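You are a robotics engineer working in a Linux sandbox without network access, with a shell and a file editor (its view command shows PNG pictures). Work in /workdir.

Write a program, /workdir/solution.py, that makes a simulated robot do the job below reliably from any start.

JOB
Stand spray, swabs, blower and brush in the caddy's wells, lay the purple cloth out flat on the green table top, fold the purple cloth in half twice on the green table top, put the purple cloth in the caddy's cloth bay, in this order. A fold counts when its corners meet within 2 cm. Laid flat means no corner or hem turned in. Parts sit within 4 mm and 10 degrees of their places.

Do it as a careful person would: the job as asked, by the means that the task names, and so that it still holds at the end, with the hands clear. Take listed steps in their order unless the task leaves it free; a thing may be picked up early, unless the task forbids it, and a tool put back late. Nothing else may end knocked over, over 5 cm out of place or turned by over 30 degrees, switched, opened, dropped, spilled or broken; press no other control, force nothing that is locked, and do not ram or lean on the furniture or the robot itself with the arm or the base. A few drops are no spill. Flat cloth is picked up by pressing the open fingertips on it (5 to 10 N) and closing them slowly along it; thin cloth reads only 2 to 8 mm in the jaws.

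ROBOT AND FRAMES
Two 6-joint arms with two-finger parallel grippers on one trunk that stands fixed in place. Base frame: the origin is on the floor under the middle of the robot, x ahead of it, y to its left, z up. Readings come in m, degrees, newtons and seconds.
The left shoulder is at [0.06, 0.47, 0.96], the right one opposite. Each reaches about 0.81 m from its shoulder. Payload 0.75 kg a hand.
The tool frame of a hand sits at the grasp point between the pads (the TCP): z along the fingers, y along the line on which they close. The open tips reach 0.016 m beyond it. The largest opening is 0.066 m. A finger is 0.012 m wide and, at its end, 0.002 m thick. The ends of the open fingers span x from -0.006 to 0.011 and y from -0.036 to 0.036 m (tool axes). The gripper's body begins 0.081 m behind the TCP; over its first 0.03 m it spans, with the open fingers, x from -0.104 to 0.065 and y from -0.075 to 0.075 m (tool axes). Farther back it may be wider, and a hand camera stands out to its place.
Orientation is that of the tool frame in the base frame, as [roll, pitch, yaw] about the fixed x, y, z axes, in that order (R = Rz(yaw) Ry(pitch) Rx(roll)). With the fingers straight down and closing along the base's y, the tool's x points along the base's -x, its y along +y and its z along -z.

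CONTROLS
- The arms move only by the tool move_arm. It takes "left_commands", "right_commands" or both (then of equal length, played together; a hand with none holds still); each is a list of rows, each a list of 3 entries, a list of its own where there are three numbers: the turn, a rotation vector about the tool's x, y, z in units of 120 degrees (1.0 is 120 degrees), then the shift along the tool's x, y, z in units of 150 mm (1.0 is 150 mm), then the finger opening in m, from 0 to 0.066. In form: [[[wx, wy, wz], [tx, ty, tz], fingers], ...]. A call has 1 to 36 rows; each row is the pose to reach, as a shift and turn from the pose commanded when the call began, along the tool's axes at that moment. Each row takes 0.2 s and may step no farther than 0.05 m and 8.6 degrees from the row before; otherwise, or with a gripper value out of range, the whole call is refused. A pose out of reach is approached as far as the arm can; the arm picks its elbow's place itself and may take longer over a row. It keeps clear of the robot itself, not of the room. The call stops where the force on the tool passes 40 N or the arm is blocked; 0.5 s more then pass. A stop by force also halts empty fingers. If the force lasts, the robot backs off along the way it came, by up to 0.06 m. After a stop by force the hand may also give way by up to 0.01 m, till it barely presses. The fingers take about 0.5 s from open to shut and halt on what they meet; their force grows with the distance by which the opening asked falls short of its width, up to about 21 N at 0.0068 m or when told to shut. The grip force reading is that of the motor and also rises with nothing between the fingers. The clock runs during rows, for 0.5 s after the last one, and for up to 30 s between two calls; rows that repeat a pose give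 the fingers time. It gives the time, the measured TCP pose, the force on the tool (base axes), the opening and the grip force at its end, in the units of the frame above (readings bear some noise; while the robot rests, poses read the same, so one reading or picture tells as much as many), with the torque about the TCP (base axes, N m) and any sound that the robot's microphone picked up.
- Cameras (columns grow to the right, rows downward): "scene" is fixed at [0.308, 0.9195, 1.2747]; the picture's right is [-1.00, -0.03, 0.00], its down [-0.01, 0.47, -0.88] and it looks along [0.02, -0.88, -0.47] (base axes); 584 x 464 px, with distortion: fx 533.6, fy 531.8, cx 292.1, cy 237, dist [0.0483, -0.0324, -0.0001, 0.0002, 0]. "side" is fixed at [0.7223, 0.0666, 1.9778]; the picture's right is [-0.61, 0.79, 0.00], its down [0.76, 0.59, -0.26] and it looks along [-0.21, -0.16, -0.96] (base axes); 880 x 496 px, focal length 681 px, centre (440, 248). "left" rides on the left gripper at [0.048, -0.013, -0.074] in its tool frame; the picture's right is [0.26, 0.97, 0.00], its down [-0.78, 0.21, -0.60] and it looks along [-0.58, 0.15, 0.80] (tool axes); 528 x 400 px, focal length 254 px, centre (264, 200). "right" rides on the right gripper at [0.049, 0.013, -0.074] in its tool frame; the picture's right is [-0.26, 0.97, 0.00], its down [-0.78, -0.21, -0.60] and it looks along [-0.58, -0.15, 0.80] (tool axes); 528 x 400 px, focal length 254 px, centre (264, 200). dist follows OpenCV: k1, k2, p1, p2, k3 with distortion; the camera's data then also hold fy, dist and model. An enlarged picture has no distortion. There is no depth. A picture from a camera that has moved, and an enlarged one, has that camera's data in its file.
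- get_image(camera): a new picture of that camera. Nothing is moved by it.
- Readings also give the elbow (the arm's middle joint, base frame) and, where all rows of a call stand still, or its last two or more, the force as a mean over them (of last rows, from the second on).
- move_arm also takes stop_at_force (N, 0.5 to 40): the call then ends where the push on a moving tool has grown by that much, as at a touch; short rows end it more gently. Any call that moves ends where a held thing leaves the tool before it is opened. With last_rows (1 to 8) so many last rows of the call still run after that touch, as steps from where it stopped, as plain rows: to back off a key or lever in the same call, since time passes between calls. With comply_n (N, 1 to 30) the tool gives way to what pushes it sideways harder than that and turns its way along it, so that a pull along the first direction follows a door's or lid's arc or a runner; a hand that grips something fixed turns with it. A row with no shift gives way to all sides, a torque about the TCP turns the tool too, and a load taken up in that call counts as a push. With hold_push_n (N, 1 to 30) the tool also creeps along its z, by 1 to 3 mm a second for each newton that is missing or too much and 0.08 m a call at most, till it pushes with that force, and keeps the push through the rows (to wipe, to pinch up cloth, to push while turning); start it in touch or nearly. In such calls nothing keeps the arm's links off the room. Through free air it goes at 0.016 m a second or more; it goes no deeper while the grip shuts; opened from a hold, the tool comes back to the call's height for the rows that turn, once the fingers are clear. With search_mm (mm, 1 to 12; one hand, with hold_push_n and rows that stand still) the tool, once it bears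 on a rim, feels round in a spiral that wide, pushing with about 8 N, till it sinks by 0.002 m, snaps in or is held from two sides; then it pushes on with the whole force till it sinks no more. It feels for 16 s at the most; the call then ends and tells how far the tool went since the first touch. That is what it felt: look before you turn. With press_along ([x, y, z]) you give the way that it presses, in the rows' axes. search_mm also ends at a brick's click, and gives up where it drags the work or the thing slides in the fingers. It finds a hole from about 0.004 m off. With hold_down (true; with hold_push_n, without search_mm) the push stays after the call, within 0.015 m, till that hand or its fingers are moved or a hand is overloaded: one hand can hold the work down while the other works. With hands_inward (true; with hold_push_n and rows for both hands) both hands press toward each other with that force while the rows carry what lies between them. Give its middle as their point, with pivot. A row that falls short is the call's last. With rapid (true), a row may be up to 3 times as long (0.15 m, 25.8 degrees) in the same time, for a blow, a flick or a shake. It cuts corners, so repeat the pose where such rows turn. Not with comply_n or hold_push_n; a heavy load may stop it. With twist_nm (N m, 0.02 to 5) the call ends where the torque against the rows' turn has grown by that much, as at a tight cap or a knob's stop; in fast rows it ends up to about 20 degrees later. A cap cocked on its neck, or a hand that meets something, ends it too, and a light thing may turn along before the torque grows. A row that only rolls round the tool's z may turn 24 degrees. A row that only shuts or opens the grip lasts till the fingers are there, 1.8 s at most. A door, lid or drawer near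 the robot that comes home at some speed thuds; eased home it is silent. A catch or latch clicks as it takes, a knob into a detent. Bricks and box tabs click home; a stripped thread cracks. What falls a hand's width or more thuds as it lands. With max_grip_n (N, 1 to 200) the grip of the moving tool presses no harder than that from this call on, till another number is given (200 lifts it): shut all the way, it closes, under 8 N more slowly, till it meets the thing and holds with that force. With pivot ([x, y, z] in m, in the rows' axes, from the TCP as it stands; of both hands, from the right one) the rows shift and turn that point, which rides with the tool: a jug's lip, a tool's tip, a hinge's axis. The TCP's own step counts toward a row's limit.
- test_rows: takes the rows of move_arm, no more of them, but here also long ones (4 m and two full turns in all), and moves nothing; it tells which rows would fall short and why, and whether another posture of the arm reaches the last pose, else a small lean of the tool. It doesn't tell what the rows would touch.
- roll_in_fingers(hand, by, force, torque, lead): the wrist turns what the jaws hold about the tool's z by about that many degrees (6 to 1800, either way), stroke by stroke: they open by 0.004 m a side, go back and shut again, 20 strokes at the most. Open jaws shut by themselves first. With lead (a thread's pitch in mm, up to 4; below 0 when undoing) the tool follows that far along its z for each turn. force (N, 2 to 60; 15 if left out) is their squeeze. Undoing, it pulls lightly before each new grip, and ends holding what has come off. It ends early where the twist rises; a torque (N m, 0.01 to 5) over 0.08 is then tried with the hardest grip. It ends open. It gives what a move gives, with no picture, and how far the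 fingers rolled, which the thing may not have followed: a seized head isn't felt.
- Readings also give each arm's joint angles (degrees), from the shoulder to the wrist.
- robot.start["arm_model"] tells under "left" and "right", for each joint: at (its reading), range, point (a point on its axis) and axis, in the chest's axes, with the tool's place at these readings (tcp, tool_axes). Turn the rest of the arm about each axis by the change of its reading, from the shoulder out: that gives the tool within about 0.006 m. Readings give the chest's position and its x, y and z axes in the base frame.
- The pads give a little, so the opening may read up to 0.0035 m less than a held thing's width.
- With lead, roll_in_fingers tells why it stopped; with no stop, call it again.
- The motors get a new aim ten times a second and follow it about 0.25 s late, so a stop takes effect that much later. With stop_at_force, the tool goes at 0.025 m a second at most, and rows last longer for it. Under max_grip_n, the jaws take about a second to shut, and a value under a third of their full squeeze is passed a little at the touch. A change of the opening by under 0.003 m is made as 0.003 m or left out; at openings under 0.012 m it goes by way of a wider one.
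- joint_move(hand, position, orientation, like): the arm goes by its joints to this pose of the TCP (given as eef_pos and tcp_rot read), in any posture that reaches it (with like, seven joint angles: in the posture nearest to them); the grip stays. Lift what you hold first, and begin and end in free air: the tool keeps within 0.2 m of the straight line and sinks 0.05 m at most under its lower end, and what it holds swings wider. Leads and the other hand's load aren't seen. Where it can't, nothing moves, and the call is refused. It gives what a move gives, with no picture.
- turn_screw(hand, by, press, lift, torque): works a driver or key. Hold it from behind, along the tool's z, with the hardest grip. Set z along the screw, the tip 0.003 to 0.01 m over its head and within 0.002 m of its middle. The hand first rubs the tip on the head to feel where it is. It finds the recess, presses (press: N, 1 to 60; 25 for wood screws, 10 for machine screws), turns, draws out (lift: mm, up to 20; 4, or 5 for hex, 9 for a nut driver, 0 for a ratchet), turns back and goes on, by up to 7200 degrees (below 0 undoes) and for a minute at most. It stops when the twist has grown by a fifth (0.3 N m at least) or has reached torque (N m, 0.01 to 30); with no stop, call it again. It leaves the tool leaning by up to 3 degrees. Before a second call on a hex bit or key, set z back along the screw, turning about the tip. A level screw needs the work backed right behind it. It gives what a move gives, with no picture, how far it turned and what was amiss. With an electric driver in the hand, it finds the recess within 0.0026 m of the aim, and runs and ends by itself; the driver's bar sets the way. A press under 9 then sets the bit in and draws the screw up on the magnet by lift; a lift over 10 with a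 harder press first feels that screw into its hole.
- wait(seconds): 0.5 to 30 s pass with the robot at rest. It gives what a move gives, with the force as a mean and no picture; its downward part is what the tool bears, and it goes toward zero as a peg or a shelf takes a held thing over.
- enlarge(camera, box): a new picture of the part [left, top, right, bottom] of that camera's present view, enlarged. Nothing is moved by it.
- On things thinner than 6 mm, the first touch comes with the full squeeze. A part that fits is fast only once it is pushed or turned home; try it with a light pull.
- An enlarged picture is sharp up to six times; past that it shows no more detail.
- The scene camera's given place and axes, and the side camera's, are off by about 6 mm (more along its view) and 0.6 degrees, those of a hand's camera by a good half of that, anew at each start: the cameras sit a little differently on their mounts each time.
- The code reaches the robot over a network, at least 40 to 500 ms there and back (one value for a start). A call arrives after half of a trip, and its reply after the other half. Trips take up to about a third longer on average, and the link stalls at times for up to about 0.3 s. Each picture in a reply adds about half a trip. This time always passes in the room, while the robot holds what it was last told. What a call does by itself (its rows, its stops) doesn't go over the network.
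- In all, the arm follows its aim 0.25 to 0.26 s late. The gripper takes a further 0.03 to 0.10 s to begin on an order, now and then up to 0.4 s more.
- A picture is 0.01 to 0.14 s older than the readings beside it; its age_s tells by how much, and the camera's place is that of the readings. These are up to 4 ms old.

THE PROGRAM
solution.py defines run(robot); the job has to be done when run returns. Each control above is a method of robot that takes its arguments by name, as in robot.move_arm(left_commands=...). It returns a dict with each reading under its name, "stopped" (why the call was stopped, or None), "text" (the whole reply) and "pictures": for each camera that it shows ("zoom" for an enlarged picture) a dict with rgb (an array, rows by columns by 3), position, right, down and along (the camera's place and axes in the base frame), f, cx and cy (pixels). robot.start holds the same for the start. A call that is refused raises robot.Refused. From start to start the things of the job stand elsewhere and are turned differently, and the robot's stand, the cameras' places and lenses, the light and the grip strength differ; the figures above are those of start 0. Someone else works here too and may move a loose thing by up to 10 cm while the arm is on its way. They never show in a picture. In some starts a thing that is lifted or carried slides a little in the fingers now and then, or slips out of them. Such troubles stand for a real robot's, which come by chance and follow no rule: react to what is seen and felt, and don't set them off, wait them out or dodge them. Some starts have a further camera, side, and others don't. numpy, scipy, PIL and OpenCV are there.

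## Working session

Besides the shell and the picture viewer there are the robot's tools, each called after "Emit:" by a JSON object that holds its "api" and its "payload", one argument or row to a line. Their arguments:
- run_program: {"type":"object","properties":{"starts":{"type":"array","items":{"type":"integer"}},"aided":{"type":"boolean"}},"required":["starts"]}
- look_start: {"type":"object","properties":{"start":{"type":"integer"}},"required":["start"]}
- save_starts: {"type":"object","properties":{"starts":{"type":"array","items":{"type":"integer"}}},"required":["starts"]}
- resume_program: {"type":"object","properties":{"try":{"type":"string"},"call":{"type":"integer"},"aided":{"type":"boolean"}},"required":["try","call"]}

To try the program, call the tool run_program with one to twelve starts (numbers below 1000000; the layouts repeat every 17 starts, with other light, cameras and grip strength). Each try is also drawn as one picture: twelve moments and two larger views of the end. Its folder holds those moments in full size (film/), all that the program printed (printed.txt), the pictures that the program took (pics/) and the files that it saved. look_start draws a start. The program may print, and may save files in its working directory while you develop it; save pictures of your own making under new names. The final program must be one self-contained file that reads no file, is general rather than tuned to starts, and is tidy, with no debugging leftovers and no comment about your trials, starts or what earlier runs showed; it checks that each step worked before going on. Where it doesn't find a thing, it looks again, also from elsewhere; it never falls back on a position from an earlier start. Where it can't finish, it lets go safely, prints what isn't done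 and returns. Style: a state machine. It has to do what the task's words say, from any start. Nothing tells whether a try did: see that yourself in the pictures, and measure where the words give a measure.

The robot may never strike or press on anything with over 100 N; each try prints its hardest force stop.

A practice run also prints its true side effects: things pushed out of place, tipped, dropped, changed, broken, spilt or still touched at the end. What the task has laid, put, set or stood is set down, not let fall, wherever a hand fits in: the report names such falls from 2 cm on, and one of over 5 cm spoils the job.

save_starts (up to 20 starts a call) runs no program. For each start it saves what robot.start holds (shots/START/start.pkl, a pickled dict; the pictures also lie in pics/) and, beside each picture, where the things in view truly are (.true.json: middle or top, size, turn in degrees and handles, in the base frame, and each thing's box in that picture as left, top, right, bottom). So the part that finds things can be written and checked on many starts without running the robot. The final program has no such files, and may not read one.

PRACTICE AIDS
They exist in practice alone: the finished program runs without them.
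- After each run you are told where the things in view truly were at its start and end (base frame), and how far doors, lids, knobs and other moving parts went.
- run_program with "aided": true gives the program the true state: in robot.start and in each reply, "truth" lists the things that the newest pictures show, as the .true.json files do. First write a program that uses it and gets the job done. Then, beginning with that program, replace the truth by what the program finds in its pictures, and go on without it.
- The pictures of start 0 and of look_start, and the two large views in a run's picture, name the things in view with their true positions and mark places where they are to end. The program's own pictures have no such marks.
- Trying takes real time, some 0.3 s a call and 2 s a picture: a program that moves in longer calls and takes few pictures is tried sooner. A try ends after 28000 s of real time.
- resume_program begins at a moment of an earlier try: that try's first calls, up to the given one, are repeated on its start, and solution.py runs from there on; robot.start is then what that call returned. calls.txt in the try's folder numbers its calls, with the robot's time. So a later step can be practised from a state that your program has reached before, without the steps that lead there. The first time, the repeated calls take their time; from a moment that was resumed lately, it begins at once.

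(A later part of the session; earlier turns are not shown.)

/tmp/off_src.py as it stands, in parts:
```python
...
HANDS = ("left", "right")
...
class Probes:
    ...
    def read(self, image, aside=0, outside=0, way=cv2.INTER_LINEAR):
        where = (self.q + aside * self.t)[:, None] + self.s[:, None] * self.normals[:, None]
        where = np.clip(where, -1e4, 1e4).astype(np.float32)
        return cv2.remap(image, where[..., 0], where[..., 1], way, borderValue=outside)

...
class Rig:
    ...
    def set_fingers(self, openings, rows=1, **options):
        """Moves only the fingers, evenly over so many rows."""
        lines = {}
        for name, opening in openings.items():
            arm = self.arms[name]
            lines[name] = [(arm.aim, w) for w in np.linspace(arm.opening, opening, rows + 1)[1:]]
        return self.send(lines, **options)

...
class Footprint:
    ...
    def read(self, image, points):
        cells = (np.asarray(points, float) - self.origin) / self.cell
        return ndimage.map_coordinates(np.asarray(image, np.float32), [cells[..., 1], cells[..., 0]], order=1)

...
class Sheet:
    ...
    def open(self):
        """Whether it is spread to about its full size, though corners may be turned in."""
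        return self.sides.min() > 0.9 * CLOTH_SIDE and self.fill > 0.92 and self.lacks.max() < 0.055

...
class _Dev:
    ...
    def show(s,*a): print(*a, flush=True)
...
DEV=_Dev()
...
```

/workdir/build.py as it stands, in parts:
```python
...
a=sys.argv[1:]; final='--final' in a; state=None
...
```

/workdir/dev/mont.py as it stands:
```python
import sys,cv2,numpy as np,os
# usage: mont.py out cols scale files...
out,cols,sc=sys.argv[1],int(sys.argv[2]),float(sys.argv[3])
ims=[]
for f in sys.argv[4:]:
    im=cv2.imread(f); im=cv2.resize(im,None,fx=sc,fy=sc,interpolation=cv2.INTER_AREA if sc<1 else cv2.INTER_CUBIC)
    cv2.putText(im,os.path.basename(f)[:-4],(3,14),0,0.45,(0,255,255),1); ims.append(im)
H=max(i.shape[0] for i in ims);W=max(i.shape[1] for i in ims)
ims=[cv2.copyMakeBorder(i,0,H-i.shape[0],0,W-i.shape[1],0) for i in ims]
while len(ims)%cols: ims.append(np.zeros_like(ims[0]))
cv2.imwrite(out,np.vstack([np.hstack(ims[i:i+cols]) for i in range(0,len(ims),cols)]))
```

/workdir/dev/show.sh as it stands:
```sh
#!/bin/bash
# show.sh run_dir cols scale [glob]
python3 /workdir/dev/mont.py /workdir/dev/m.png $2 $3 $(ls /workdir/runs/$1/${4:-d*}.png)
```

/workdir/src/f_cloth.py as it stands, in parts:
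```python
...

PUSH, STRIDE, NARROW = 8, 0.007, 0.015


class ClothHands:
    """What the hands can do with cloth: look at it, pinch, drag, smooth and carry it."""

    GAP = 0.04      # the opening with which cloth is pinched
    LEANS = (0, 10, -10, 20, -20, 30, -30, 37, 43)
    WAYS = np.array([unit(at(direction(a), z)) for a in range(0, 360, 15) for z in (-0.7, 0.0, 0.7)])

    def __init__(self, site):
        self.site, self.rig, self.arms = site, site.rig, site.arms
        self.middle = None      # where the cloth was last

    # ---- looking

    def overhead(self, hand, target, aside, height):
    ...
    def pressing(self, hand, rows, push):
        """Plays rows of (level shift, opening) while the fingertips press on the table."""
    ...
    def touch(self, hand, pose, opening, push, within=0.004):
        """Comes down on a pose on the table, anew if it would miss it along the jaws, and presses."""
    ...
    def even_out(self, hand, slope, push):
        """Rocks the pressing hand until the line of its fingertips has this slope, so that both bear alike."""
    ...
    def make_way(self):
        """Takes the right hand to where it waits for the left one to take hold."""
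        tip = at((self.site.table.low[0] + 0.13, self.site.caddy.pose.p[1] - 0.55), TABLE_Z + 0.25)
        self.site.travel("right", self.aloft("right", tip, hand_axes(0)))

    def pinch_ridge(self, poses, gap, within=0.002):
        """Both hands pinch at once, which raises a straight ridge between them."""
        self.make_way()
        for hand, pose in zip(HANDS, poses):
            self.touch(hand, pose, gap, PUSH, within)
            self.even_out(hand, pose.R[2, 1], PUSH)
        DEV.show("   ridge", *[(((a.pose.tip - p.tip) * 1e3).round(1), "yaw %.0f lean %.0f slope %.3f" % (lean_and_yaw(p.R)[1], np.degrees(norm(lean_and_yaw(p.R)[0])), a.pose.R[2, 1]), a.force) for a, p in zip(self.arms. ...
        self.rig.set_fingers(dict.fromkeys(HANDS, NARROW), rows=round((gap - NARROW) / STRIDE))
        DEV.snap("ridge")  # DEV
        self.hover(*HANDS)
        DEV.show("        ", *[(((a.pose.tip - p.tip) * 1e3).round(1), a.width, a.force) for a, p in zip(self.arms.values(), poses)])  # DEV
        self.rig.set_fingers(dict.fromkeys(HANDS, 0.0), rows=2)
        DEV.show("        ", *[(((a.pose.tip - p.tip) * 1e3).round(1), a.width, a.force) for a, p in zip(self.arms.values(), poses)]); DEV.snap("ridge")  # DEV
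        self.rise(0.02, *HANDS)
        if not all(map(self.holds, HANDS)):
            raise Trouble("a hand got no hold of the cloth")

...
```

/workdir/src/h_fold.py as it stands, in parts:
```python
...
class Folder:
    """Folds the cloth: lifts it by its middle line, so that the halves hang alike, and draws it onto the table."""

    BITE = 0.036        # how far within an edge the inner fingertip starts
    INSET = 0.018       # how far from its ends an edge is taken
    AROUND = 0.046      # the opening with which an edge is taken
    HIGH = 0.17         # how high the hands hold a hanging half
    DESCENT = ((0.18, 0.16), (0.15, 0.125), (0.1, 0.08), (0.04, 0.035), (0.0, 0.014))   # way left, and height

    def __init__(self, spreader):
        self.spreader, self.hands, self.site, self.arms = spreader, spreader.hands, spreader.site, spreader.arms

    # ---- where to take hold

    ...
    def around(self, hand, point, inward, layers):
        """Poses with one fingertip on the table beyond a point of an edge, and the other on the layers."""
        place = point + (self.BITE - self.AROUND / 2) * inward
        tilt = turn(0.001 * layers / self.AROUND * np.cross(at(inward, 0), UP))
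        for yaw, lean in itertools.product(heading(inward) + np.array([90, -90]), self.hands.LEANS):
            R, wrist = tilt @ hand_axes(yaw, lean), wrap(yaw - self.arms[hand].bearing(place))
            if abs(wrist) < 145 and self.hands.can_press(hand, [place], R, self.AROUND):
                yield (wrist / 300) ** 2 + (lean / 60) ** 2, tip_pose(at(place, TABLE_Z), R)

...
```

```bash
cd /workdir && cat src/e_clothsight.py src/dev.py; cat exp/r1.py exp/res.py exp/full.py exp/p4.py dev/tr.sh
```

```text
# ------------------------------------------------------------------ seeing the cloth

CLOTH_Z = TABLE_Z + 0.002
CLOTH_SIDE = 0.31


def purpleness(view):
    """Near 1 on the cloth, 0 off it, passing through one half at its edge."""
    r, g, b, _ = shares(view.rgb * (view.balance / view.balance.mean()), 0.6)
    near = ndimage.binary_dilation(ndimage.binary_opening((b - g > 0.05) & (r - g > 0.015)), iterations=4)
    return np.clip(0.5 + ((r + b) / 2 - g - 0.01) / 0.08, 0, 1) * near


class Corner:
    """A point of the cloth's outline that sticks out."""

    def __init__(self, tip, inward, angle, quality):
        self.tip, self.inward, self.angle, self.quality = tip, inward, angle, quality

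    @property
    def hems(self):
        return [direction(heading(self.inward) + side) for side in (-45, 45)]


class Footprint:
    """Where the cloth lies: the part of a level plane that no view shows bare."""

    def __init__(self, views, middle, half, cell=0.001, z=CLOTH_Z):
        self.views, self.cell, self.origin, self.z = views, cell, np.asarray(middle)[:2] - half, z
        steps = np.arange(int(2 * half / cell)) * cell
        grid = np.stack(np.broadcast_arrays(self.origin[0] + steps[None], self.origin[1] + steps[:, None], z), -1)
        self.layers = np.array([view.sample(purpleness(view), grid) for view in views])
        self.seen = np.array([view.sample(~view.hidden, grid) > 0.99 for view in views])
        self.pictures = [view.sample(view.rgb, grid) for view in views]
        self.known = self.seen.any(0)
        level = np.where(self.seen, self.layers, 1).min(0) * self.known
        labels, count = ndimage.label(ndimage.binary_closing(level > 0.5, iterations=2))
        sizes = np.bincount(labels.ravel())[1:]
        self.mask = ndimage.binary_fill_holes(labels == 1 + sizes.argmax()) if count else labels > 0
        self.area = self.mask.sum() * cell ** 2
        self.found = self.area > 3e-4
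        if self.found:
            contour = max(cv2.findContours(np.uint8(self.mask), cv2.RETR_EXTERNAL, cv2.CHAIN_APPROX_NONE)[0], key=len)
            self.outline = self.evenly(self.origin + contour[:, 0] * cell)
            self.middle = self.origin + np.array(ndimage.center_of_mass(self.mask))[::-1] * cell

    def registered_views(self):
        """The views, each shifted by the few millimetres that make it agree with the others on a flat outline."""
        widths, seen = self.margins
        shared = seen.all(0)
        if shared.mean() < 0.5:
            return self.views
        views = []
        for view, own in zip(self.views, widths[:, shared] - widths[:, shared].mean(0)):
            shift = least_squares(lambda d: self.normals[shared] @ d - own, [0, 0], loss="cauchy", f_scale=0.001).x
            views.append(view.placed(view.pose.shifted(at(-np.clip(shift, -0.005, 0.005), 0))))
        return views

    @staticmethod
    def evenly(points):
        """The closed line again, counter-clockwise, with a point every millimetre."""
        points = ndimage.gaussian_filter1d(points, 1.0, axis=0, mode="wrap")
        if cv2.contourArea(np.float32(points), True) < 0:
            points = points[::-1]
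        points = np.r_[points, points[:1]]
        length = np.r_[0, np.cumsum(np.linalg.norm(np.diff(points, axis=0), axis=1))]
        marks = np.arange(0, length[-1], 0.001)
        return np.c_[np.interp(marks, length, points[:, 0]), np.interp(marks, length, points[:, 1])]

    def read(self, image, points):
        cells = (np.asarray(points, float) - self.origin) / self.cell
        return ndimage.map_coordinates(np.asarray(image, np.float32), [cells[..., 1], cells[..., 0]], order=1)

    @property
    def whole(self):
        """Whether the outline runs everywhere against something that was seen."""
        return self.read(ndimage.binary_erosion(self.known, iterations=3), self.outline).mean() > 0.995

    def normals(self):
        along = np.roll(self.outline, -5, 0) - np.roll(self.outline, 5, 0)
        return np.c_[along[:, 1], -along[:, 0]] / np.maximum(np.linalg.norm(along, axis=1, keepdims=True), 1e-9)

    def margins(self):
        """For each view and each point of the outline: how far out the cloth shows, and whether that was seen."""
        strips = self.outline[:, None] + np.arange(-0.003, 0.015, 0.001)[:, None] * self.normals[:, None]
        return (np.array([self.read(layer, strips).sum(1) * 0.001 for layer in self.layers]),
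                np.array([self.read(seen, strips).min(1) > 0.5 for seen in self.seen]))

    def blur(self):
        """For each point of the outline, how far the views disagree on it. They agree only at the table's level."""
        widths, seen = self.margins
        spread = np.where(seen, widths, 0).max(0) - np.where(seen, widths, 1).min(0)
        return ndimage.median_filter(np.maximum(spread, 0), 9, mode="wrap")

    def inside(self, point, depth):
        """The place nearest to a point that lies so deep within the outline, or as deep as any."""
        depths = ndimage.distance_transform_edt(self.mask) * self.cell
        places = self.origin + np.argwhere(depths >= min(depth, 0.8 * depths.max()))[:, ::-1] * self.cell
        return places[np.linalg.norm(places - point, axis=1).argmin()]

    def index(self, point):
        return int(np.linalg.norm(self.outline - point, axis=1).argmin())

    def stretch_between(self, a, b):
        """The indices of the outline from a to b, counter-clockwise."""
        first, count = self.index(a), len(self.outline)
        return (first + np.arange((self.index(b) - first) % count + 1)) % count

    def extreme(self, way):
        """The point that sticks out farthest in a direction, as a corner."""
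        tip = self.outline[(self.outline @ way).argmax()]
        match = min(self.corners, key=lambda corner: norm(corner.tip - tip), default=None)
        if match and norm(match.tip - tip) < 0.02:
            return match
        i = self.index(tip)
        return Corner(tip, unit(self.outline.take([i - 30, i + 30], 0, mode="wrap").mean(0) - tip), 140, 0.0)

    def corners(self, leg=22):
        """The points that stick out, the likeliest true corner first."""
        line, count = self.outline, len(self.outline)
        before, after = line - np.roll(line, 12, 0), np.roll(line, -12, 0) - line
        bend = np.arctan2(before[:, 0] * after[:, 1] - before[:, 1] * after[:, 0], (before * after).sum(1))
        peaks = np.nonzero((bend > 0.7) & (bend == ndimage.maximum_filter1d(bend, 21, mode="wrap")))[0]
        corners = []
        for i in peaks:
            sides, crooked = [], 0.0
            for sign in (-1, 1):
                points = line[(i + sign * np.arange(4, leg + 1)) % count]
                way = np.linalg.svd(points - points.mean(0))[2][0]
                way *= np.sign(way @ (points[-1] - points[0]))
                crooked = max(crooked, np.std((points - points.mean(0)) @ [way[1], -way[0]]))
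                sides.append((points.mean(0), way))
            (p, a), (q, b) = sides
            angle = np.degrees(np.arccos(np.clip(a @ b, -1, 1)))
            if not 30 < angle < 140:
                continue
            tip, inward = p + a * np.linalg.solve(np.c_[a, -b], q - p)[0], unit(a + b)
            blunt = np.linalg.norm(line - tip, axis=1).min()
            corner = Corner(tip, inward, angle, 0.0)
            corner.blunt, corner.crooked = blunt, crooked
            corner.raised, corner.uneven = self.raised(tip, a, b), self.uneven(tip, a, b)
            corner.quality = float(np.exp(-0.5 * (((angle - 90) / 12) ** 2 + (max(blunt - 0.002, 0) / 0.002) ** 2
                                                  + (crooked / 0.0012) ** 2 + (corner.raised / 0.004) ** 2
                                                  + (corner.uneven / 0.08) ** 2)))
            corners.append(corner)
        return sorted(corners, key=lambda c: -c.quality)

    def raised(self, tip, a, b):
        """How much the views disagree about a corner's two edges: they agree only at the table's level."""
        worst = 0.0
        for along, other in ((a, b), (b, a)):
            out = -unit(other - along * (other @ along))
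            strip = tip + np.arange(0.002, 0.02, 0.002)[:, None, None] * along + np.arange(-0.003, 0.015, 0.001)[:, None] * out
            widths = [self.read(layer, strip).sum(1).mean() * 0.001
                      for layer, seen in zip(self.layers, self.seen) if self.read(seen, strip).min() > 0.5]
            if widths:
                worst = max(worst, np.ptp(widths))
        return worst

    def uneven(self, tip, a, b):
        """How much the shade varies within a corner; a single flat layer is evenly lit."""
        u, v = np.meshgrid(*[np.arange(0.004, 0.024, 0.001)] * 2)
        patch = tip + u[..., None] * a + v[..., None] * b
        shades = [self.read(cv2.GaussianBlur(picture[..., 1], (0, 0), 1.0), patch)
                  for picture, seen in zip(self.pictures, self.seen) if self.read(seen, patch).min() > 0.5]
        return float(np.median([s.std() / (s.mean() + 5) for s in shades])) if shades else 0.1


class Sheet:
    """The four-sided shape of cloth that lies open or folded. Its corners run counter-clockwise."""

    def __init__(self, cloth):
        angle = cv2.minAreaRect(np.float32(cloth.outline))[2]
        lines = [self.hem(cloth, angle + 90 * k) for k in range(4)]
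        self.corners = np.array([np.linalg.solve([a[0], b[0]], [a[1], b[1]]) for a, b in zip(lines[-1:] + lines, lines)])
        self.sides = np.linalg.norm(np.roll(self.corners, -1, 0) - self.corners, axis=1)
        self.fill = cloth.area / cv2.contourArea(np.float32(self.corners))
        self.outline, self.normals = cloth.outline, cloth.normals
        # how much is missing at each corner, and how far it stands up
        self.lacks = np.array([((cloth.outline - tip) @ unit(self.middle - tip)).min() for tip in self.corners])
        self.raised = np.array([np.sort(cloth.blur.take(cloth.index(tip) + np.arange(-25, 26), mode="wrap"))[-18]
                                for tip in self.corners])

    @staticmethod
    def hem(cloth, facing):
        """The straight side that faces about this way: its outward normal, and its offset along that."""
        points = cloth.outline[cloth.normals @ direction(facing) > 0.8]
        if len(points) < 20:
            return direction(facing), (cloth.outline @ direction(facing)).max()
        normals = direction(facing + np.arange(-12, 12.1, 0.5)).T
        offsets = normals @ points.T
        marks = offsets.max(1)[:, None] - np.arange(0, 0.03, 0.001)
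        beyond = offsets[:, None] - marks[..., None]
        support = np.exp(-0.5 * (beyond / 0.002) ** 2).sum(2) - (beyond > 0.005).sum(2)
        i, j = np.unravel_index(support.argmax(), support.shape)
        return normals[i], marks[i, j] + np.mean(beyond[i, j][abs(beyond[i, j]) < 0.004])

    @property
    def middle(self):
        return self.corners.mean(0)

    @property
    def open(self):
        """Whether it is spread to about its full size, though corners may be turned in."""
        return self.sides.min() > 0.9 * CLOTH_SIDE and self.fill > 0.92 and self.lacks.max() < 0.055

    @property
    def flat(self):
        return self.sides.min() > 0.95 * CLOTH_SIDE and self.fill > 0.97 and self.lacks.max() < 0.0085

    def folded(self, times):
        """Whether it has the size of the cloth folded in half so often; layers that don't meet make it larger."""
        sizes = np.sort([self.sides[::2].mean(), self.sides[1::2].mean()])
        excess = sizes - CLOTH_SIDE * np.array([0.5, 1 / times])
        return self.fill > 0.9 and excess.min() > -0.025 and excess.max() < 0.025

    def side_facing(self, way):
        """The number of the side that faces most this way. Side k runs from corner k to the next."""
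        return int(np.argmax([unit(self.on_side(k) - self.middle) @ way for k in range(4)]))

    def on_side(self, k, share=0.5):
        return self.corners[k % 4] + share * (self.corners[(k + 1) % 4] - self.corners[k % 4])

    def moved_onto(self, cloth, by, edge):
        """The same shape after a slide of about `by`, fitted to as much of it as lies beyond the table's edge."""
        def placed(x, points):
            return self.middle + by + x[:2] + (points - self.middle) @ spin(x[2] * 200)[:2, :2].T

        keep = np.nonzero(self.outline[:, 0] + by[0] > edge + 0.03)[0][::4]
        depth = (ndimage.distance_transform_edt(cloth.mask) - ndimage.distance_transform_edt(~cloth.mask)) * cloth.cell
        x = np.zeros(3)
        for scale in (0.01, 0.002):
            x = least_squares(lambda x: cloth.read(depth, placed(x, self.outline[keep])), x, loss="cauchy",
                              f_scale=scale, diff_step=None, jac="3-point", x_scale=0.01).x
        other = copy.copy(self)
        other.corners, other.outline = placed(x, self.corners), placed(x, self.outline)
        other.misfit = np.percentile(abs(cloth.read(depth, other.outline[keep])), 85)
        return other
import time as _time, builtins as _bi, traceback as _tb
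class TimeUp(BaseException): pass
import pickle as _pickle, base64 as _b64, zlib as _zlib
np.set_printoptions(precision=4, suppress=True, linewidth=220)
class _Dev:
    def __init__(s): s.calls=0; s.time=0; s.truth={}; s.n=0; s.log=[]; s.t=0
    def attach(s, robot):
        s.robot=robot; s.fixed=None
        for t in robot.start.get('truth',[]): s.truth[t['name']]=t
    def show(s,*a): print(*a, flush=True)
    def snap(s, tag, cam='side', centre=None, half=0.33):
        p=s.fixed.get(cam)
        if p is None: return
        v=View(dict(p,rgb=np.zeros((1,1,3),'u1'))); H,W=p['shape']
        c=np.array(centre if centre is not None else s.centre)
        q=v.project(np.array([c+[a*half*.75,b*half*.75,z] for a in(-1,1) for b in(-1,1) for z in ((0,) if cam=='side' else (0,.3))]))
        lo=np.clip(q.min(0),0,[W,H]); hi=np.clip(q.max(0),0,[W,H])
        r=s.robot.enlarge(camera=cam,box=[int(lo[0]),int(lo[1]),int(hi[0]),int(hi[1])])
        for t in r.get('truth',[]): s.truth[t['name']]=t
        z=View(r['pictures']['zoom']); im=z.rgb
        if cam=='side':
            g=np.linspace(half,-half,440); im=z.sample(im,np.stack(np.broadcast_arrays(c[0]+g[:,None],c[1]+g[None],.745),-1))
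        else: im=cv2.resize(im,(556,440))
        s.save(tag,im)
        t=s.truth.get('purple cloth')
        if t and 'truth' in r: print('  snap',s.n-1,tag,np.array(t['own_corners']).tolist(),t['lies_open'],t['top_z'],{k:v for k,v in t.items() if k not in('name','centre','corners','top_z','own_corners','lies_open','box')})
    def save(s,tag,im):
        cv2.imwrite('d%03d_%s.png'%(s.n,tag),np.clip(im,0,255).astype('u1')[...,::-1] if im.ndim==3 else np.clip(im,0,255).astype('u1')); s.n+=1
    def view(s,tag,v,**extra):
        d=dict(png=cv2.imencode('.png',v.rgb)[1],p=v.pose.p,R=v.pose.R,f=v.f,centre=v.centre,hidden=np.packbits(v.hidden),truth=dict(s.truth),**extra)
        if hasattr(v,'hand'): d.update(hp=v.hand.p,hR=v.hand.R,q=v.q,width=v.width,arm=v.arm.name,rp=v.read.p,rR=v.read.R,balance=getattr(v,'balance',None))
        s.t+=1; s.keep('v%03d_%s'%(s.t,tag),d)
    def keep(s,name,obj):
        open(name+'.pkl','wb').write(_pickle.dumps(obj))
DEV=_Dev()
def dev_state(site):
    st=site.rig.robot.start if not hasattr(site,'start0') else site.start0
    st0={k:v for k,v in st.items() if k not in('pictures','text')}; st0['pictures']={c:dict({k:v for k,v in p.items() if k!='rgb'},shape=p['rgb'].shape[:2] if 'shape' not in p else p['shape'],rgb=np.zeros((1,1,3),'u1')) for c,p in st['pictures'].items()}
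    return dict(start=st0,errors={h:a.errors for h,a in site.arms.items()},caddy=site.caddy.place,table=(site.table.low,site.table.high),fingers={h:np.packbits(m) for h,m in site.fingers.items()},balance=site.balance)
def dev_site(robot):
    """A surveyed Site: from the embedded state when resuming, else by surveying."""
    DEV.attach(robot)
    if STATE is None or robot.start.get('time_s',1)==0:
        DEV.fixed={c:dict({k:v for k,v in p.items() if k!='rgb'},shape=p['rgb'].shape[:2]) for c,p in robot.start['pictures'].items()}
        site=Site(Rig(robot)); site.survey(); DEV.keep('state',dev_state(site))
    else:
        here=np.array(robot.get_image(camera='scene')['pictures']['scene']['position']); now=robot.start
        S=min(_pickle.loads(_zlib.decompress(_b64.b64decode(STATE))),key=lambda S:norm(S['start']['pictures']['scene']['position']-here))
        for h in HANDS: S['start']['pictures'][h]['rgb']=np.zeros((400,528,3),'u1')
        class _R: start=S['start']
        rig=Rig(_R); rig.robot=robot
        if 'left_eef_pos' not in now: now=robot.wait(seconds=.5)
        rig.note(now); site=Site(rig); site.start0=S['start']; DEV.fixed=S['start']['pictures']
        for h,a in rig.arms.items():
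            a.errors=S['errors'][h]; a.aim=a.read; a.opening=OPEN if a.width>.06 else (0.0 if now[h+'_finger_force']>3 or a.width<.008 else a.width)
            site.fingers[h]=np.unpackbits(S['fingers'][h])[:400*528].reshape(400,528)>0
        site.balance=S.get('balance',site.balance); site.caddy=Caddy(*S['caddy']); site.table=Table.__new__(Table); site.table.low,site.table.high=S['table']; DEV.keep('state',S)
    DEV.centre=np.array([(site.table.low[0]+site.table.high[0])/2-.03,site.caddy.pose.p[1]-.44,.74])
    return site
def load_view(path):
    d=_pickle.load(open(path,'rb')); v=View.__new__(View); v.rgb=cv2.imdecode(d['png'],1); v.pose=Pose(d['p'],d['R']); v.f=d['f']; v.centre=d['centre']
    H,W=v.rgb.shape[:2]; v.hidden=np.unpackbits(d['hidden'])[:H*W].reshape(H,W)>0; v.d=d
    v.balance=d.get('balance'); v.balance=np.ones(3,'f') if v.balance is None else v.balance; v.paints=None
    if 'hp' in d: v.hand=Pose(d['hp'],d['hR']); v.q=d['q']; v.width=d['width']; v.read=Pose(d['rp'],d['rR'])
    return v
def dev_foot(tag,fp,site=None,marks=(),size=440):
    im=np.clip(np.where(fp.seen[0][...,None],fp.pictures[0],np.where(fp.seen[-1][...,None],fp.pictures[-1],fp.pictures[len(fp.pictures)//2]))*1.25,0,255).astype('u1').copy()
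    px=lambda p:tuple(np.round((np.asarray(p)[:2]-fp.origin)/fp.cell).astype(int))
    if fp.found:
        for p,b in list(zip(fp.outline,fp.blur))[::2]: cv2.circle(im,px(p),1,(255,255,255) if b<.003 else (255,128,0) if b<.006 else (255,0,0),-1)
    if site is not None and 'purple cloth' in DEV.truth:
        for p in DEV.mine(site,DEV.truth['purple cloth']['own_corners']): cv2.circle(im,px(p),5,(255,255,0),1)
    for a,b in marks: cv2.arrowedLine(im,px(a),px(b),(0,255,255),2,tipLength=.1)
    im=np.ascontiguousarray(im.transpose(1,0,2)[::-1,::-1]); n=im.shape[0]
    for c in (fp.corners if fp.found else []):
        q=n-1-np.array(px(c.tip))[::-1]; cv2.putText(im,'%d'%(c.quality*100),tuple(int(t) for t in q-[6,4]),0,.5,(255,40,40),2 if c.quality>.2 else 1)
    DEV.save(tag,cv2.resize(im,(size,size),interpolation=cv2.INTER_AREA))
def _mine(site,p):
    if 'yellow cleaning caddy' in DEV.truth: c=DEV.truth['yellow cleaning caddy']['centre']
    else: c=np.round((site.caddy.place[:2]-[0,.04])/.05)*.05+[0,.04]
    return site.caddy.pose.point(np.array(p)-[c[0],c[1],.74])
DEV.mine=_mine; DEV.foot=dev_foot
TN={'spray':'blue spray bottle','swabs':'white swab pot','blower':'red dust blower','brush':'dusting brush'}
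class Spy:
    def __init__(s,r): s.r=r; s.start=r.start; s.Refused=r.Refused; s.n=0
    def __getattr__(s,n):
        f=getattr(s.r,n)
        def g(**k):
            if _time.time()>getattr(DEV,'deadline',1e18): raise TimeUp()
            o=f(**k); s.n+=1; DEV.calls=s.n
            if isinstance(o,dict):
                for t in o.get('truth',[]) or []: DEV.truth[t['name']]=t
                DEV.time=o.get('time_s',getattr(DEV,'time',0))
                snd=[l for l in o.get('text','').splitlines() if 'sound' in l or 'heard' in l]
                if o.get('stopped') or snd: print('   !!',n,str(o.get('stopped'))[:110],snd)
            return o
        return g
def _things(site,names):
    o=[]
    for n in names:
        t=DEV.truth.get(TN[n]); th=site.things[n]
        o.append('%s %.2f %s'%(n,th.fit,((th.along(th.shape.height/2)-DEV.mine(site,t['centre']))*1e3).round().astype(int) if t else th.foot.round(3)))
    print('   notice',' | '.join(o))
def _offset(n):
    t=DEV.truth.get(TN[n]); c=DEV.truth.get('yellow cleaning caddy')
    if not t or not c: return ''
    w=Caddy(*c['centre'][:2],np.radians(c['yaw']+90)).well(n)
    return 'true %s %s'%(((np.array(t['centre'])-[0,0,SHAPES[n].height/2]-w)*1e3).round().astype(int),t['tilt'])
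DEV.things=_things; DEV.offset=_offset

def _scanned(site,fp,views,tag='scan'):
    for v in views: DEV.view(tag,v,caddy=site.caddy.place,table=(site.table.low,site.table.high))
    t=DEV.truth.get('purple cloth'); DEV.foot(tag,fp,site)
    if not fp.found: print('   scan: nothing'); return
    print('   %s d%03d area %.2f'%(tag,DEV.n-1,fp.area/CLOTH_SIDE**2),'' if fp.whole else 'PART',*([] if not t else ['open',t['lies_open'],(DEV.mine(site,t['own_corners'])*1e3-[0,0,740]).round().astype(int).tolist()]))
def _which(site,c):
    t=DEV.truth.get('purple cloth')
    if not t: return 'q%.2f'%c.quality
    d=np.linalg.norm(DEV.mine(site,t['own_corners'])[:,:2]-c.tip,axis=1); return '#%d+%d q%.2f'%(d.argmin(),d.min()*1e3,c.quality)
DEV.scanned=_scanned; DEV.which=_which

def _sheet(site,s):
    t=DEV.truth.get('purple cloth'); r=lambda a:(np.array(a)*1e3).round().astype(int).tolist()
    if s.fill>.85 and s.sides.min()>.12: print('     sheet',r(s.sides),'fill %.2f'%s.fill,'lacks',r(s.lacks),'raised',r(s.raised),'at',r(s.corners[s.corners.sum(1).argmin()]),*([] if not t else ['pairs',sorted(r([norm(np.subtract(a,b)) for a,b in itertools.combinations(t['own_corners'],2)]))]))
def _way(F,way):
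    if not getattr(DEV,'ways',0): return
    for pair in way: print('     ',*['%s y%4.0f l%3.0f %s%s'%((p.tip*1e3-[0,0,740]).round().astype(int),lean_and_yaw(p.R)[1],np.degrees(norm(lean_and_yaw(p.R)[0])),'' if F.hands.clear(p,0.) else 'HIT',''if F.site.allows(h,p,opening=0.,margin=1.4) else 'FAR') for h,p in zip(HANDS,pair)],'' if F.hands.apart(*pair) else 'CLASH')
DEV.sheet=_sheet; DEV.way=_way
def run(robot): dev_resume(robot,1,3)
# resumed job: FOLDS = folds done so far, STEPS = how many states to run
def dev_resume(robot,folds,steps):
    robot=Spy(robot); site=dev_site(robot); DEV.t0=_time.time(); DEV.trail=['inspect']
    job=Job.__new__(Job); Job.__init__.__globals__['Site'],keep=(lambda rig:site),Site
    Job.__init__.__globals__['Rig'],keep2=(lambda r:None),Rig
    job.__init__(robot); Job.__init__.__globals__['Site']=keep; Job.__init__.__globals__['Rig']=keep2
    for n in SHAPES: site.things[n]=Thing(n,site.caddy.well(n,Caddy.FLOOR_Z)); job.stocker.seated.append(n)
    job.folds=folds; robot.get_image(camera='scene'); job.hands.middle=DEV.mine(site,DEV.truth['purple cloth']['centre'])[:2]
    def hook(job,state):
        DEV.trail.append(state.__name__)
        if len(DEV.trail)>steps+1: raise TimeUp()
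        print(state.__name__,'call',DEV.calls,'real %.1f'%((_time.time()-DEV.t0)/60))
    DEV.state=hook
    try: job.run(job.inspect)
    except TimeUp: pass
MINUTES=45
def print(*a,**k):
    with open('log.txt','a') as f: _bi.print(*a,file=f)
def dev_job(robot):
    robot=Spy(robot); DEV.attach(robot); DEV.t0=_time.time(); DEV.deadline=DEV.t0+60*MINUTES; DEV.trail=[]
    DEV.fixed={c:dict({k:v for k,v in p.items() if k!='rgb'},shape=p['rgb'].shape[:2]) for c,p in robot.start['pictures'].items()}
    return robot,Job(robot)
def dev_state_hook(job,state):
    site=job.site
    if site.table is not None:
        DEV.centre=np.array([(site.table.low[0]+site.table.high[0])/2-.03,site.caddy.pose.p[1]-.36,.74])
        if state.__name__=='inspect' and 'inspect' not in DEV.trail: DEV.keep('state',dev_state(site))
    DEV.trail.append(state.__name__)
    print(state.__name__,job.name or '','call',DEV.calls,'t',DEV.time,'real %.1f'%((_time.time()-DEV.t0)/60))
DEV.state=dev_state_hook
def run(robot):
    robot,job=dev_job(robot); end='done'
    try: job.run(job.survey)
    except GiveUp as e: end='GIVEUP %s'%e
    except TimeUp: end='TIMEUP'
    except Exception: end='CRASH'; print(_tb.format_exc())
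    cloth=[s for s in DEV.trail if s in('spread','smooth','fold','stow','recover')]
    _bi.print(end,len(job.stocker.seated),' '.join(cloth),'calls',DEV.calls,'real %.0f'%((_time.time()-DEV.t0)/60)); print('END',end)
# two-hand ridge pinch, true corners at stages
def run(robot):
    robot=Spy(robot); site=dev_site(robot); H=ClothHands(site); S=Spreader(H); F=Folder(S)
    for n in SHAPES: site.things[n]=Thing(n,site.caddy.well(n,Caddy.FLOOR_Z))
    def truth():
        robot.get_image(camera='scene'); return np.array(DEV.truth['purple cloth']['own_corners'])*1e3
    sh=Sheet.__new__(Sheet); sh.corners=DEV.mine(site,np.array([[.622,-.148,0],[.617,.003,0],[.302,-.008,0],[.305,-.165,0]]))[:,:2]
    gap=T.get('gap',.064); push=T.get('push',8)
    poses=F.grips(F.across(sh,1,T.get('insets',(.02,.024))),gap)
    c0=truth()
    def show(tag):
        c=truth(); d=(c-c0).round().astype(int)
        print(tag,'near top/low',d[0].tolist(),d[3].tolist(),'far',d[1].tolist(),d[2].tolist(),'w',[a.width for a in H.arms.values()],'top',DEV.truth['purple cloth']['top_z'])
    H.make_way()
    for hand,pose in zip(HANDS,poses):
        H.touch(hand,pose,gap,push); H.even_out(hand,0.,push)
    print([((a.pose.tip-p.tip)*1e3).round(1) for a,p in zip(H.arms.values(),poses)]); show('down')
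    for stage in T['stages']:
        w,rows=stage[:2]; hands=stage[2] if len(stage)>2 else HANDS
        site.rig.set_fingers(dict.fromkeys(hands,w),rows=rows); show('w %.3f'%w)
    H.rise(.04,*HANDS); show('up4')
    if T.get('lift',1):
        a,b=(H.arms[h].pose.tip[:2] for h in HANDS); axes=[H.arms[h].pose.R for h in HANDS]; b=b+.004*unit(b-a)
        H.together([H.both_aloft([at(p,TABLE_Z+z) for p in (a,b)],axes) for z in (.08,.17)],rest=4); c=truth()
        print('hang',c.round().astype(int).tolist(),'lag',c[0,2]-c[3,2],c[1,2]-c[2,2],[a.width for a in H.arms.values()])
#!/bin/bash
cd /workdir; echo "T=dict($2)" > /tmp/T.py; python3 build.py --state /tmp/T.py exp/$1.py >/dev/null
```

```bash
cd /workdir && python3 - <<'E'
import re
p='src/f_cloth.py'; s=open(p).read()
s=s.replace('''PUSH, STRIDE, NARROW = 8, 0.007, 0.015


class''','''class''')
s=s.replace('''    GAP = 0.04      # the opening with which cloth is pinched
''','''    GAP = 0.04      # the opening with which cloth is pinched
    PUSH = 8        # how hard the fingertips press on it
''')
s=s.replace('''    def pinch_ridge(self, poses, gap, within=0.002):
        """Both hands pinch at once, which raises a straight ridge between them."""
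        self.make_way()
        for hand, pose in zip(HANDS, poses):
            self.touch(hand, pose, gap, PUSH, within)
            self.even_out(hand, pose.R[2, 1], PUSH)
''','''    def gather(self, width):
        """Narrows both pressing hands to a width, and presses anew whenever that is cut short."""
        for _ in range(4):
            rows = round((max(arm.opening for arm in self.arms.values()) - width) / 0.007)
            if rows < 1 or not self.rig.set_fingers(dict.fromkeys(HANDS, width), rows=rows):
                return
            DEV.show("        cut short at", [a.width for a in self.arms.values()], [a.force for a in self.arms.values()])  # DEV
            for hand, arm in self.arms.items():
                self.pressing(hand, [((0, 0), max(arm.width, width))] * 6, self.PUSH)

    def pinch_ridge(self, poses, gap, within=0.002):
        """Both hands pinch at once, which raises a straight ridge between them. They shut just clear of the table."""
        self.make_way()
        for hand, pose in zip(HANDS, poses):
            self.touch(hand, pose, gap, self.PUSH, within)
            self.even_out(hand, pose.R[2, 1], self.PUSH)
''')
s=s.replace('''        self.rig.set_fingers(dict.fromkeys(HANDS, NARROW), rows=round((gap - NARROW) / STRIDE))
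''','''        self.gather(0.015)
''')
open(p,'w').write(s)
p='src/h_fold.py'; s=open(p).read()
s=s.replace("BITE = 0.036 ","BITE = 0.04  ").replace("AROUND = 0.046 ","AROUND = 0.05  ").replace("0.001 * layers / self.AROUND","(0.001 + 0.00075 * layers) / self.AROUND")
open(p,'w').write(s)
E
echo 'def run(robot): dev_resume(robot,1,5)' > exp/r1.py; python3 build.py --state exp/res.py exp/r1.py; cat runs/067*/printed.txt | cut -c1-260
```

```text
built 2793 lines
inspect call 2 real 0.0
   scan d000 area 0.51  open 0.5 [[304, -166, 2], [611, -150, 2], [624, -147, 1], [306, -163, 1]]
     sheet [152, 316, 155, 317] fill 1.01 lacks [2, -1, 0, 1] raised [1, 2, 2, 2] at [311, -164] pairs [4, 13, 305, 307, 318, 321]
fold call 10 real 0.3
      miss left [-0.6 -2.8  1.7] -0.004
      miss right [ 0.9  0.1 -0.1] 0.003
   ridge (array([ 2.3, -0.2,  6.6]), 'yaw -88 lean 30 slope 0.045', array([-1.6,  6.4, 11.9])) (array([-0.9, -0.6,  3.2]), 'yaw -88 lean 10 slope 0.046', array([-1.4, -1.4, 12.8]))
   !! move_arm stopped in row 3 (left hand): the held thing left the tool; the commanded pose is now the measured one []
  snap 1 ridge [[0.311, -0.16, 0.753], [0.598, -0.156, 0.742], [0.611, -0.155, 0.741], [0.312, -0.16, 0.742]] 0.48 0.754 {}
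      hover [0.  1.3 1. ] [1.2 0.8 3.7]
      hover [ 1.6 -0.2  3.5] [1.1 2.  4.3]
         (array([-0.1, -2.1, 10.4]), 0.015, array([-1.2,  1.7, -3.9])) (array([0.1, 2.3, 7.5]), 0.0159, array([0.7, 0.1, 0. ]))
         (array([-0.2, -4. , 11.9]), 0.0029, array([-0.1, -1.2, -0.2])) (array([0.8, 2.6, 8. ]), 0.0021, array([ 1.1,  1.2, -0.5]))
  snap 2 ridge [[0.323, -0.156, 0.759], [0.596, -0.155, 0.742], [0.609, -0.153, 0.741], [0.316, -0.154, 0.744]] 0.46 0.762 {}
  snap 5 up [[0.328, -0.158, 0.881], [0.495, -0.172, 0.742], [0.512, -0.17, 0.741], [0.308, -0.052, 0.772]] 0.33 0.884 {}
   corner [ 0.5139 -0.169 ] [ 0.2031 -0.0052] [0.0029, 0.0021]
  snap 6 down [[0.477, -0.166, 0.762], [0.495, -0.173, 0.742], [0.512, -0.17, 0.741], [0.382, -0.069, 0.77]] 0.26 0.77 {}
   placed [ 0.1 -3.9  3.3] [ 0.6  0.5 -0.1]
  snap 7 open [[0.487, -0.17, 0.758], [0.495, -0.173, 0.742], [0.512, -0.17, 0.741], [0.38, -0.07, 0.77]] 0.27 0.77 {}
inspect call 35 real 2.9
   scan d008 area 0.27  open 0.27 [[503, -170, 6], [493, -169, 2], [510, -167, 1], [378, -69, 30]]
     sheet [156, 160, 170, 155] fill 1.00 lacks [-1, 7, 5, 7] raised [3, 4, 4, 2] at [343, -159] pairs [9, 11, 17, 156, 163, 168]
```

Emit:
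{"api": "resume_program", "payload": {
  "try": "051_start11",
  "call": 246,
  "aided": true
}}

```text
start 11: the program ran to its end; ended at 579 s after 76 calls; force stops 0; side effects: none; picture: runs/068_start11/film.png
truly, at the start (base frame, m): blue spray bottle middle [0.338, 0.325, 0.79], turned -48.0 degrees; white swab pot middle [0.332, 0.181, 0.777], turned 66.0 degrees; red dust blower middle [0.379, -0.07, 0.794], turned -85.0 degrees; dusting brush middle [0.318, 0.401, 0.793], turned 159.0 degrees; purple cloth middle [0.555, -0.207, 0.755], its own corners [[0.555, -0.087, 0.741], [0.498, -0.162, 0.741], [0.531, -0.348, 0.745], [0.63, -0.185, 0.741]], 26% lying open; green table top top [0.536, -0.108, 0.74], turned 90.0 degrees; caddy's cloth bay top [0.5, 0.126, 0.744], turned -90.0 degrees; yellow cleaning caddy middle [0.5, 0.19, 0.753], turned -90.0 degrees
truly, at the end (base frame, m): blue spray bottle middle [0.578, 0.324, 0.794], turned -112.0 degrees; white swab pot middle [0.528, 0.324, 0.781], turned 91.0 degrees; red dust blower middle [0.471, 0.324, 0.798], turned -46.0 degrees; dusting brush middle [0.422, 0.324, 0.797], turned 151.0 degrees; purple cloth middle [0.512, 0.109, 0.747], its own corners [[0.448, 0.03, 0.745], [0.455, 0.023, 0.754], [0.44, 0.023, 0.755], [0.469, 0.027, 0.745]], 27% lying open; green table top top [0.536, -0.108, 0.74], turned 90.0 degrees; caddy's cloth bay top [0.501, 0.125, 0.744], turned -90.0 degrees; yellow cleaning caddy middle [0.501, 0.19, 0.753], turned -90.0 degrees
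])) (array([-2.4, -0.2,  6.5]), 0.015, array([-2.7, -3. , -0.6]))
         (array([ 0.3, -3.3, 11.8]), 0.0027, array([-3.6,  3.5, -0.8])) (array([-1.4,  0.5,  6.8]), 0.0025, array([-1.2, -0.8, -0.1]))
  snap 2 ridge [[0.323, -0.157, 0.759], [0.589, -0.168, 0.742], [0.599, -0.168, 0.741], [0.323, -0.155, 0.747]] 0.45 0.764 {}
  snap 5 up [[0.329, -0.159, 0.878], [0.499, -0.18, 0.742], [0.509, -0.18, 0.741], [0.329, -0.157, 0.866]] 0.31 0.884 {}
   corner [ 0.5114 -0.1779] [ 0.2005 -0.014 ] [0.0027, 0.0025]
  snap 6 down [[0.47, -0.174, 0.766], [0.506, -0.18, 0.742], [0.515, -0.18, 0.741], [0.47, -0.172, 0.754]] 0.25 0.771 {}
   placed [-0.5 -2.4  0.3] [-0.   1.4  2.2]
  snap 7 open [[0.473, -0.178, 0.768], [0.506, -0.18, 0.742], [0.515, -0.18, 0.741], [0.466, -0.173, 0.75]] 0.25 0.768 {}
inspect call 36 real 2.6
   scan d008 area 0.26  open 0.25 [[508, -178, 11], [504, -177, 2], [513, -177, 1], [476, -168, 12]]
     sheet [154, 159, 159, 152] fill 1.01 lacks [3, 2, 3, 5] raised [1, 4, 1, 4] at [365, -181] pairs [9, 10, 11, 31, 34, 40]
stow call 45 real 2.9
      miss left [-0.7 -1.9  0.4] -0.003
      miss right [-0.8 -0.2  0.4] 0.004
   ridge (array([1.4, 0.1, 7.5]), 'yaw -90 lean 30 slope 0.080', array([ 0.1,  1.6, 10.4])) (array([0.9, 0.3, 4.4]), 'yaw -89 lean 11 slope 0.082', array([-1.8, -2. , 11.7]))
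  snap 9 ridge [[0.495, -0.186, 0.751], [0.492, -0.185, 0.742], [0.501, -0.186, 0.741], [0.462, -0.177, 0.753]] 0.23 0.767 {}
      hover [-1.4  1.7  0.6] [-1.8 -2.   1.1]
      hover [-0.7  0.3  3. ] [-1.4 -0.9  2.7]
         (array([-2.7, -2. ,  9.6]), 0.0131, array([-2.1,  1.7,  2.2])) (array([-1.5,  0.7,  7.1]), 0.0131, array([-3.9, -3. ,  0.4]))
         (array([-1.7, -1.7, 10.2]), 0.0083, array([-3.3,  4.7,  1.7])) (array([-0.1,  2. ,  8.1]), 0.0032, array([-2.8, -2.3, -0.3]))
  snap 10 ridge [[0.497, -0.185, 0.751], [0.495, -0.183, 0.742], [0.504, -0.184, 0.741], [0.464, -0.176, 0.753]] 0.23 0.77 {}
  snap 11 up [[0.385, -0.191, 0.787], [0.383, -0.197, 0.787], [0.372, -0.197, 0.774], [0.401, -0.184, 0.814]] 0.06 0.933 {}
   widths [0.0025, 0.0032]
  snap 12 down [[0.448, 0.03, 0.745], [0.455, 0.023, 0.754], [0.44, 0.023, 0.755], [0.47, 0.027, 0.745]] 0.21 0.799 {}
check_bay call 68 real 6.8
   scan d013 area 0.28  open 0.27 [[446, 33, 5], [453, 26, 14], [438, 26, 15], [467, 30, 5]]
     sheet [154, 169, 165, 168] fill 1.00 lacks [4, 1, 9, 5] raised [3, 1, 1, 3] at [442, 19] pairs [13, 15, 15, 17, 21, 31]
   in bay [-0.0864 -0.1021] [0.1054 0.0749]
```

```bash
cd /workdir && head -12 runs/068*/printed.txt | cut -c1-260; dev/show.sh runs/068_start11 4 0.9 'd0*'
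```

```text
inspect call 2 real 0.0
   scan d000 area 0.51  open 0.5 [[304, -166, 2], [611, -150, 2], [624, -147, 1], [306, -163, 1]]
     sheet [152, 316, 155, 317] fill 1.01 lacks [2, -1, 0, 0] raised [1, 2, 2, 2] at [311, -164] pairs [4, 13, 305, 307, 318, 321]
fold call 10 real 0.3
      miss left [-1.  -1.6  1. ] -0.004
      miss right [ 1.7 -0.7 -0.1] -0.002
   ridge (array([2.5, 0.2, 6.8]), 'yaw -89 lean 30 slope 0.050', array([-2.9,  7.2, 13. ])) (array([-1.6,  0.4,  3.3]), 'yaw -88 lean 10 slope 0.048', array([-2.3, -2.9, 10.9]))
  snap 1 ridge [[0.317, -0.162, 0.751], [0.597, -0.162, 0.742], [0.61, -0.159, 0.741], [0.318, -0.158, 0.744]] 0.48 0.758 {}
      hover [-0.4  1.1  0.5] [-1.9 -1.9  1.3]
      hover [-0.3  1.4  1.1] [-1.2 -0.9  3.1]
      hover [0.4 0.  3.1] [-1.  -0.9  3.2]
         (array([-0.1, -1.7,  9.6]), 0.0151, array([-3. ,  3.7, -0.5])) (array([-2.4, -0.2,  6.5]), 0.015, array([-2.7, -3. , -0.6]))ls: cannot access '/workdir/runs/runs/068_start11/d0*.png': No such file or directory
Traceback (most recent call last):
  File "/workdir/dev/mont.py", line 8, in <module>
    H=max(i.shape[0] for i in ims);W=max(i.shape[1] for i in ims)
ValueError: max() iterable argument is empty
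```

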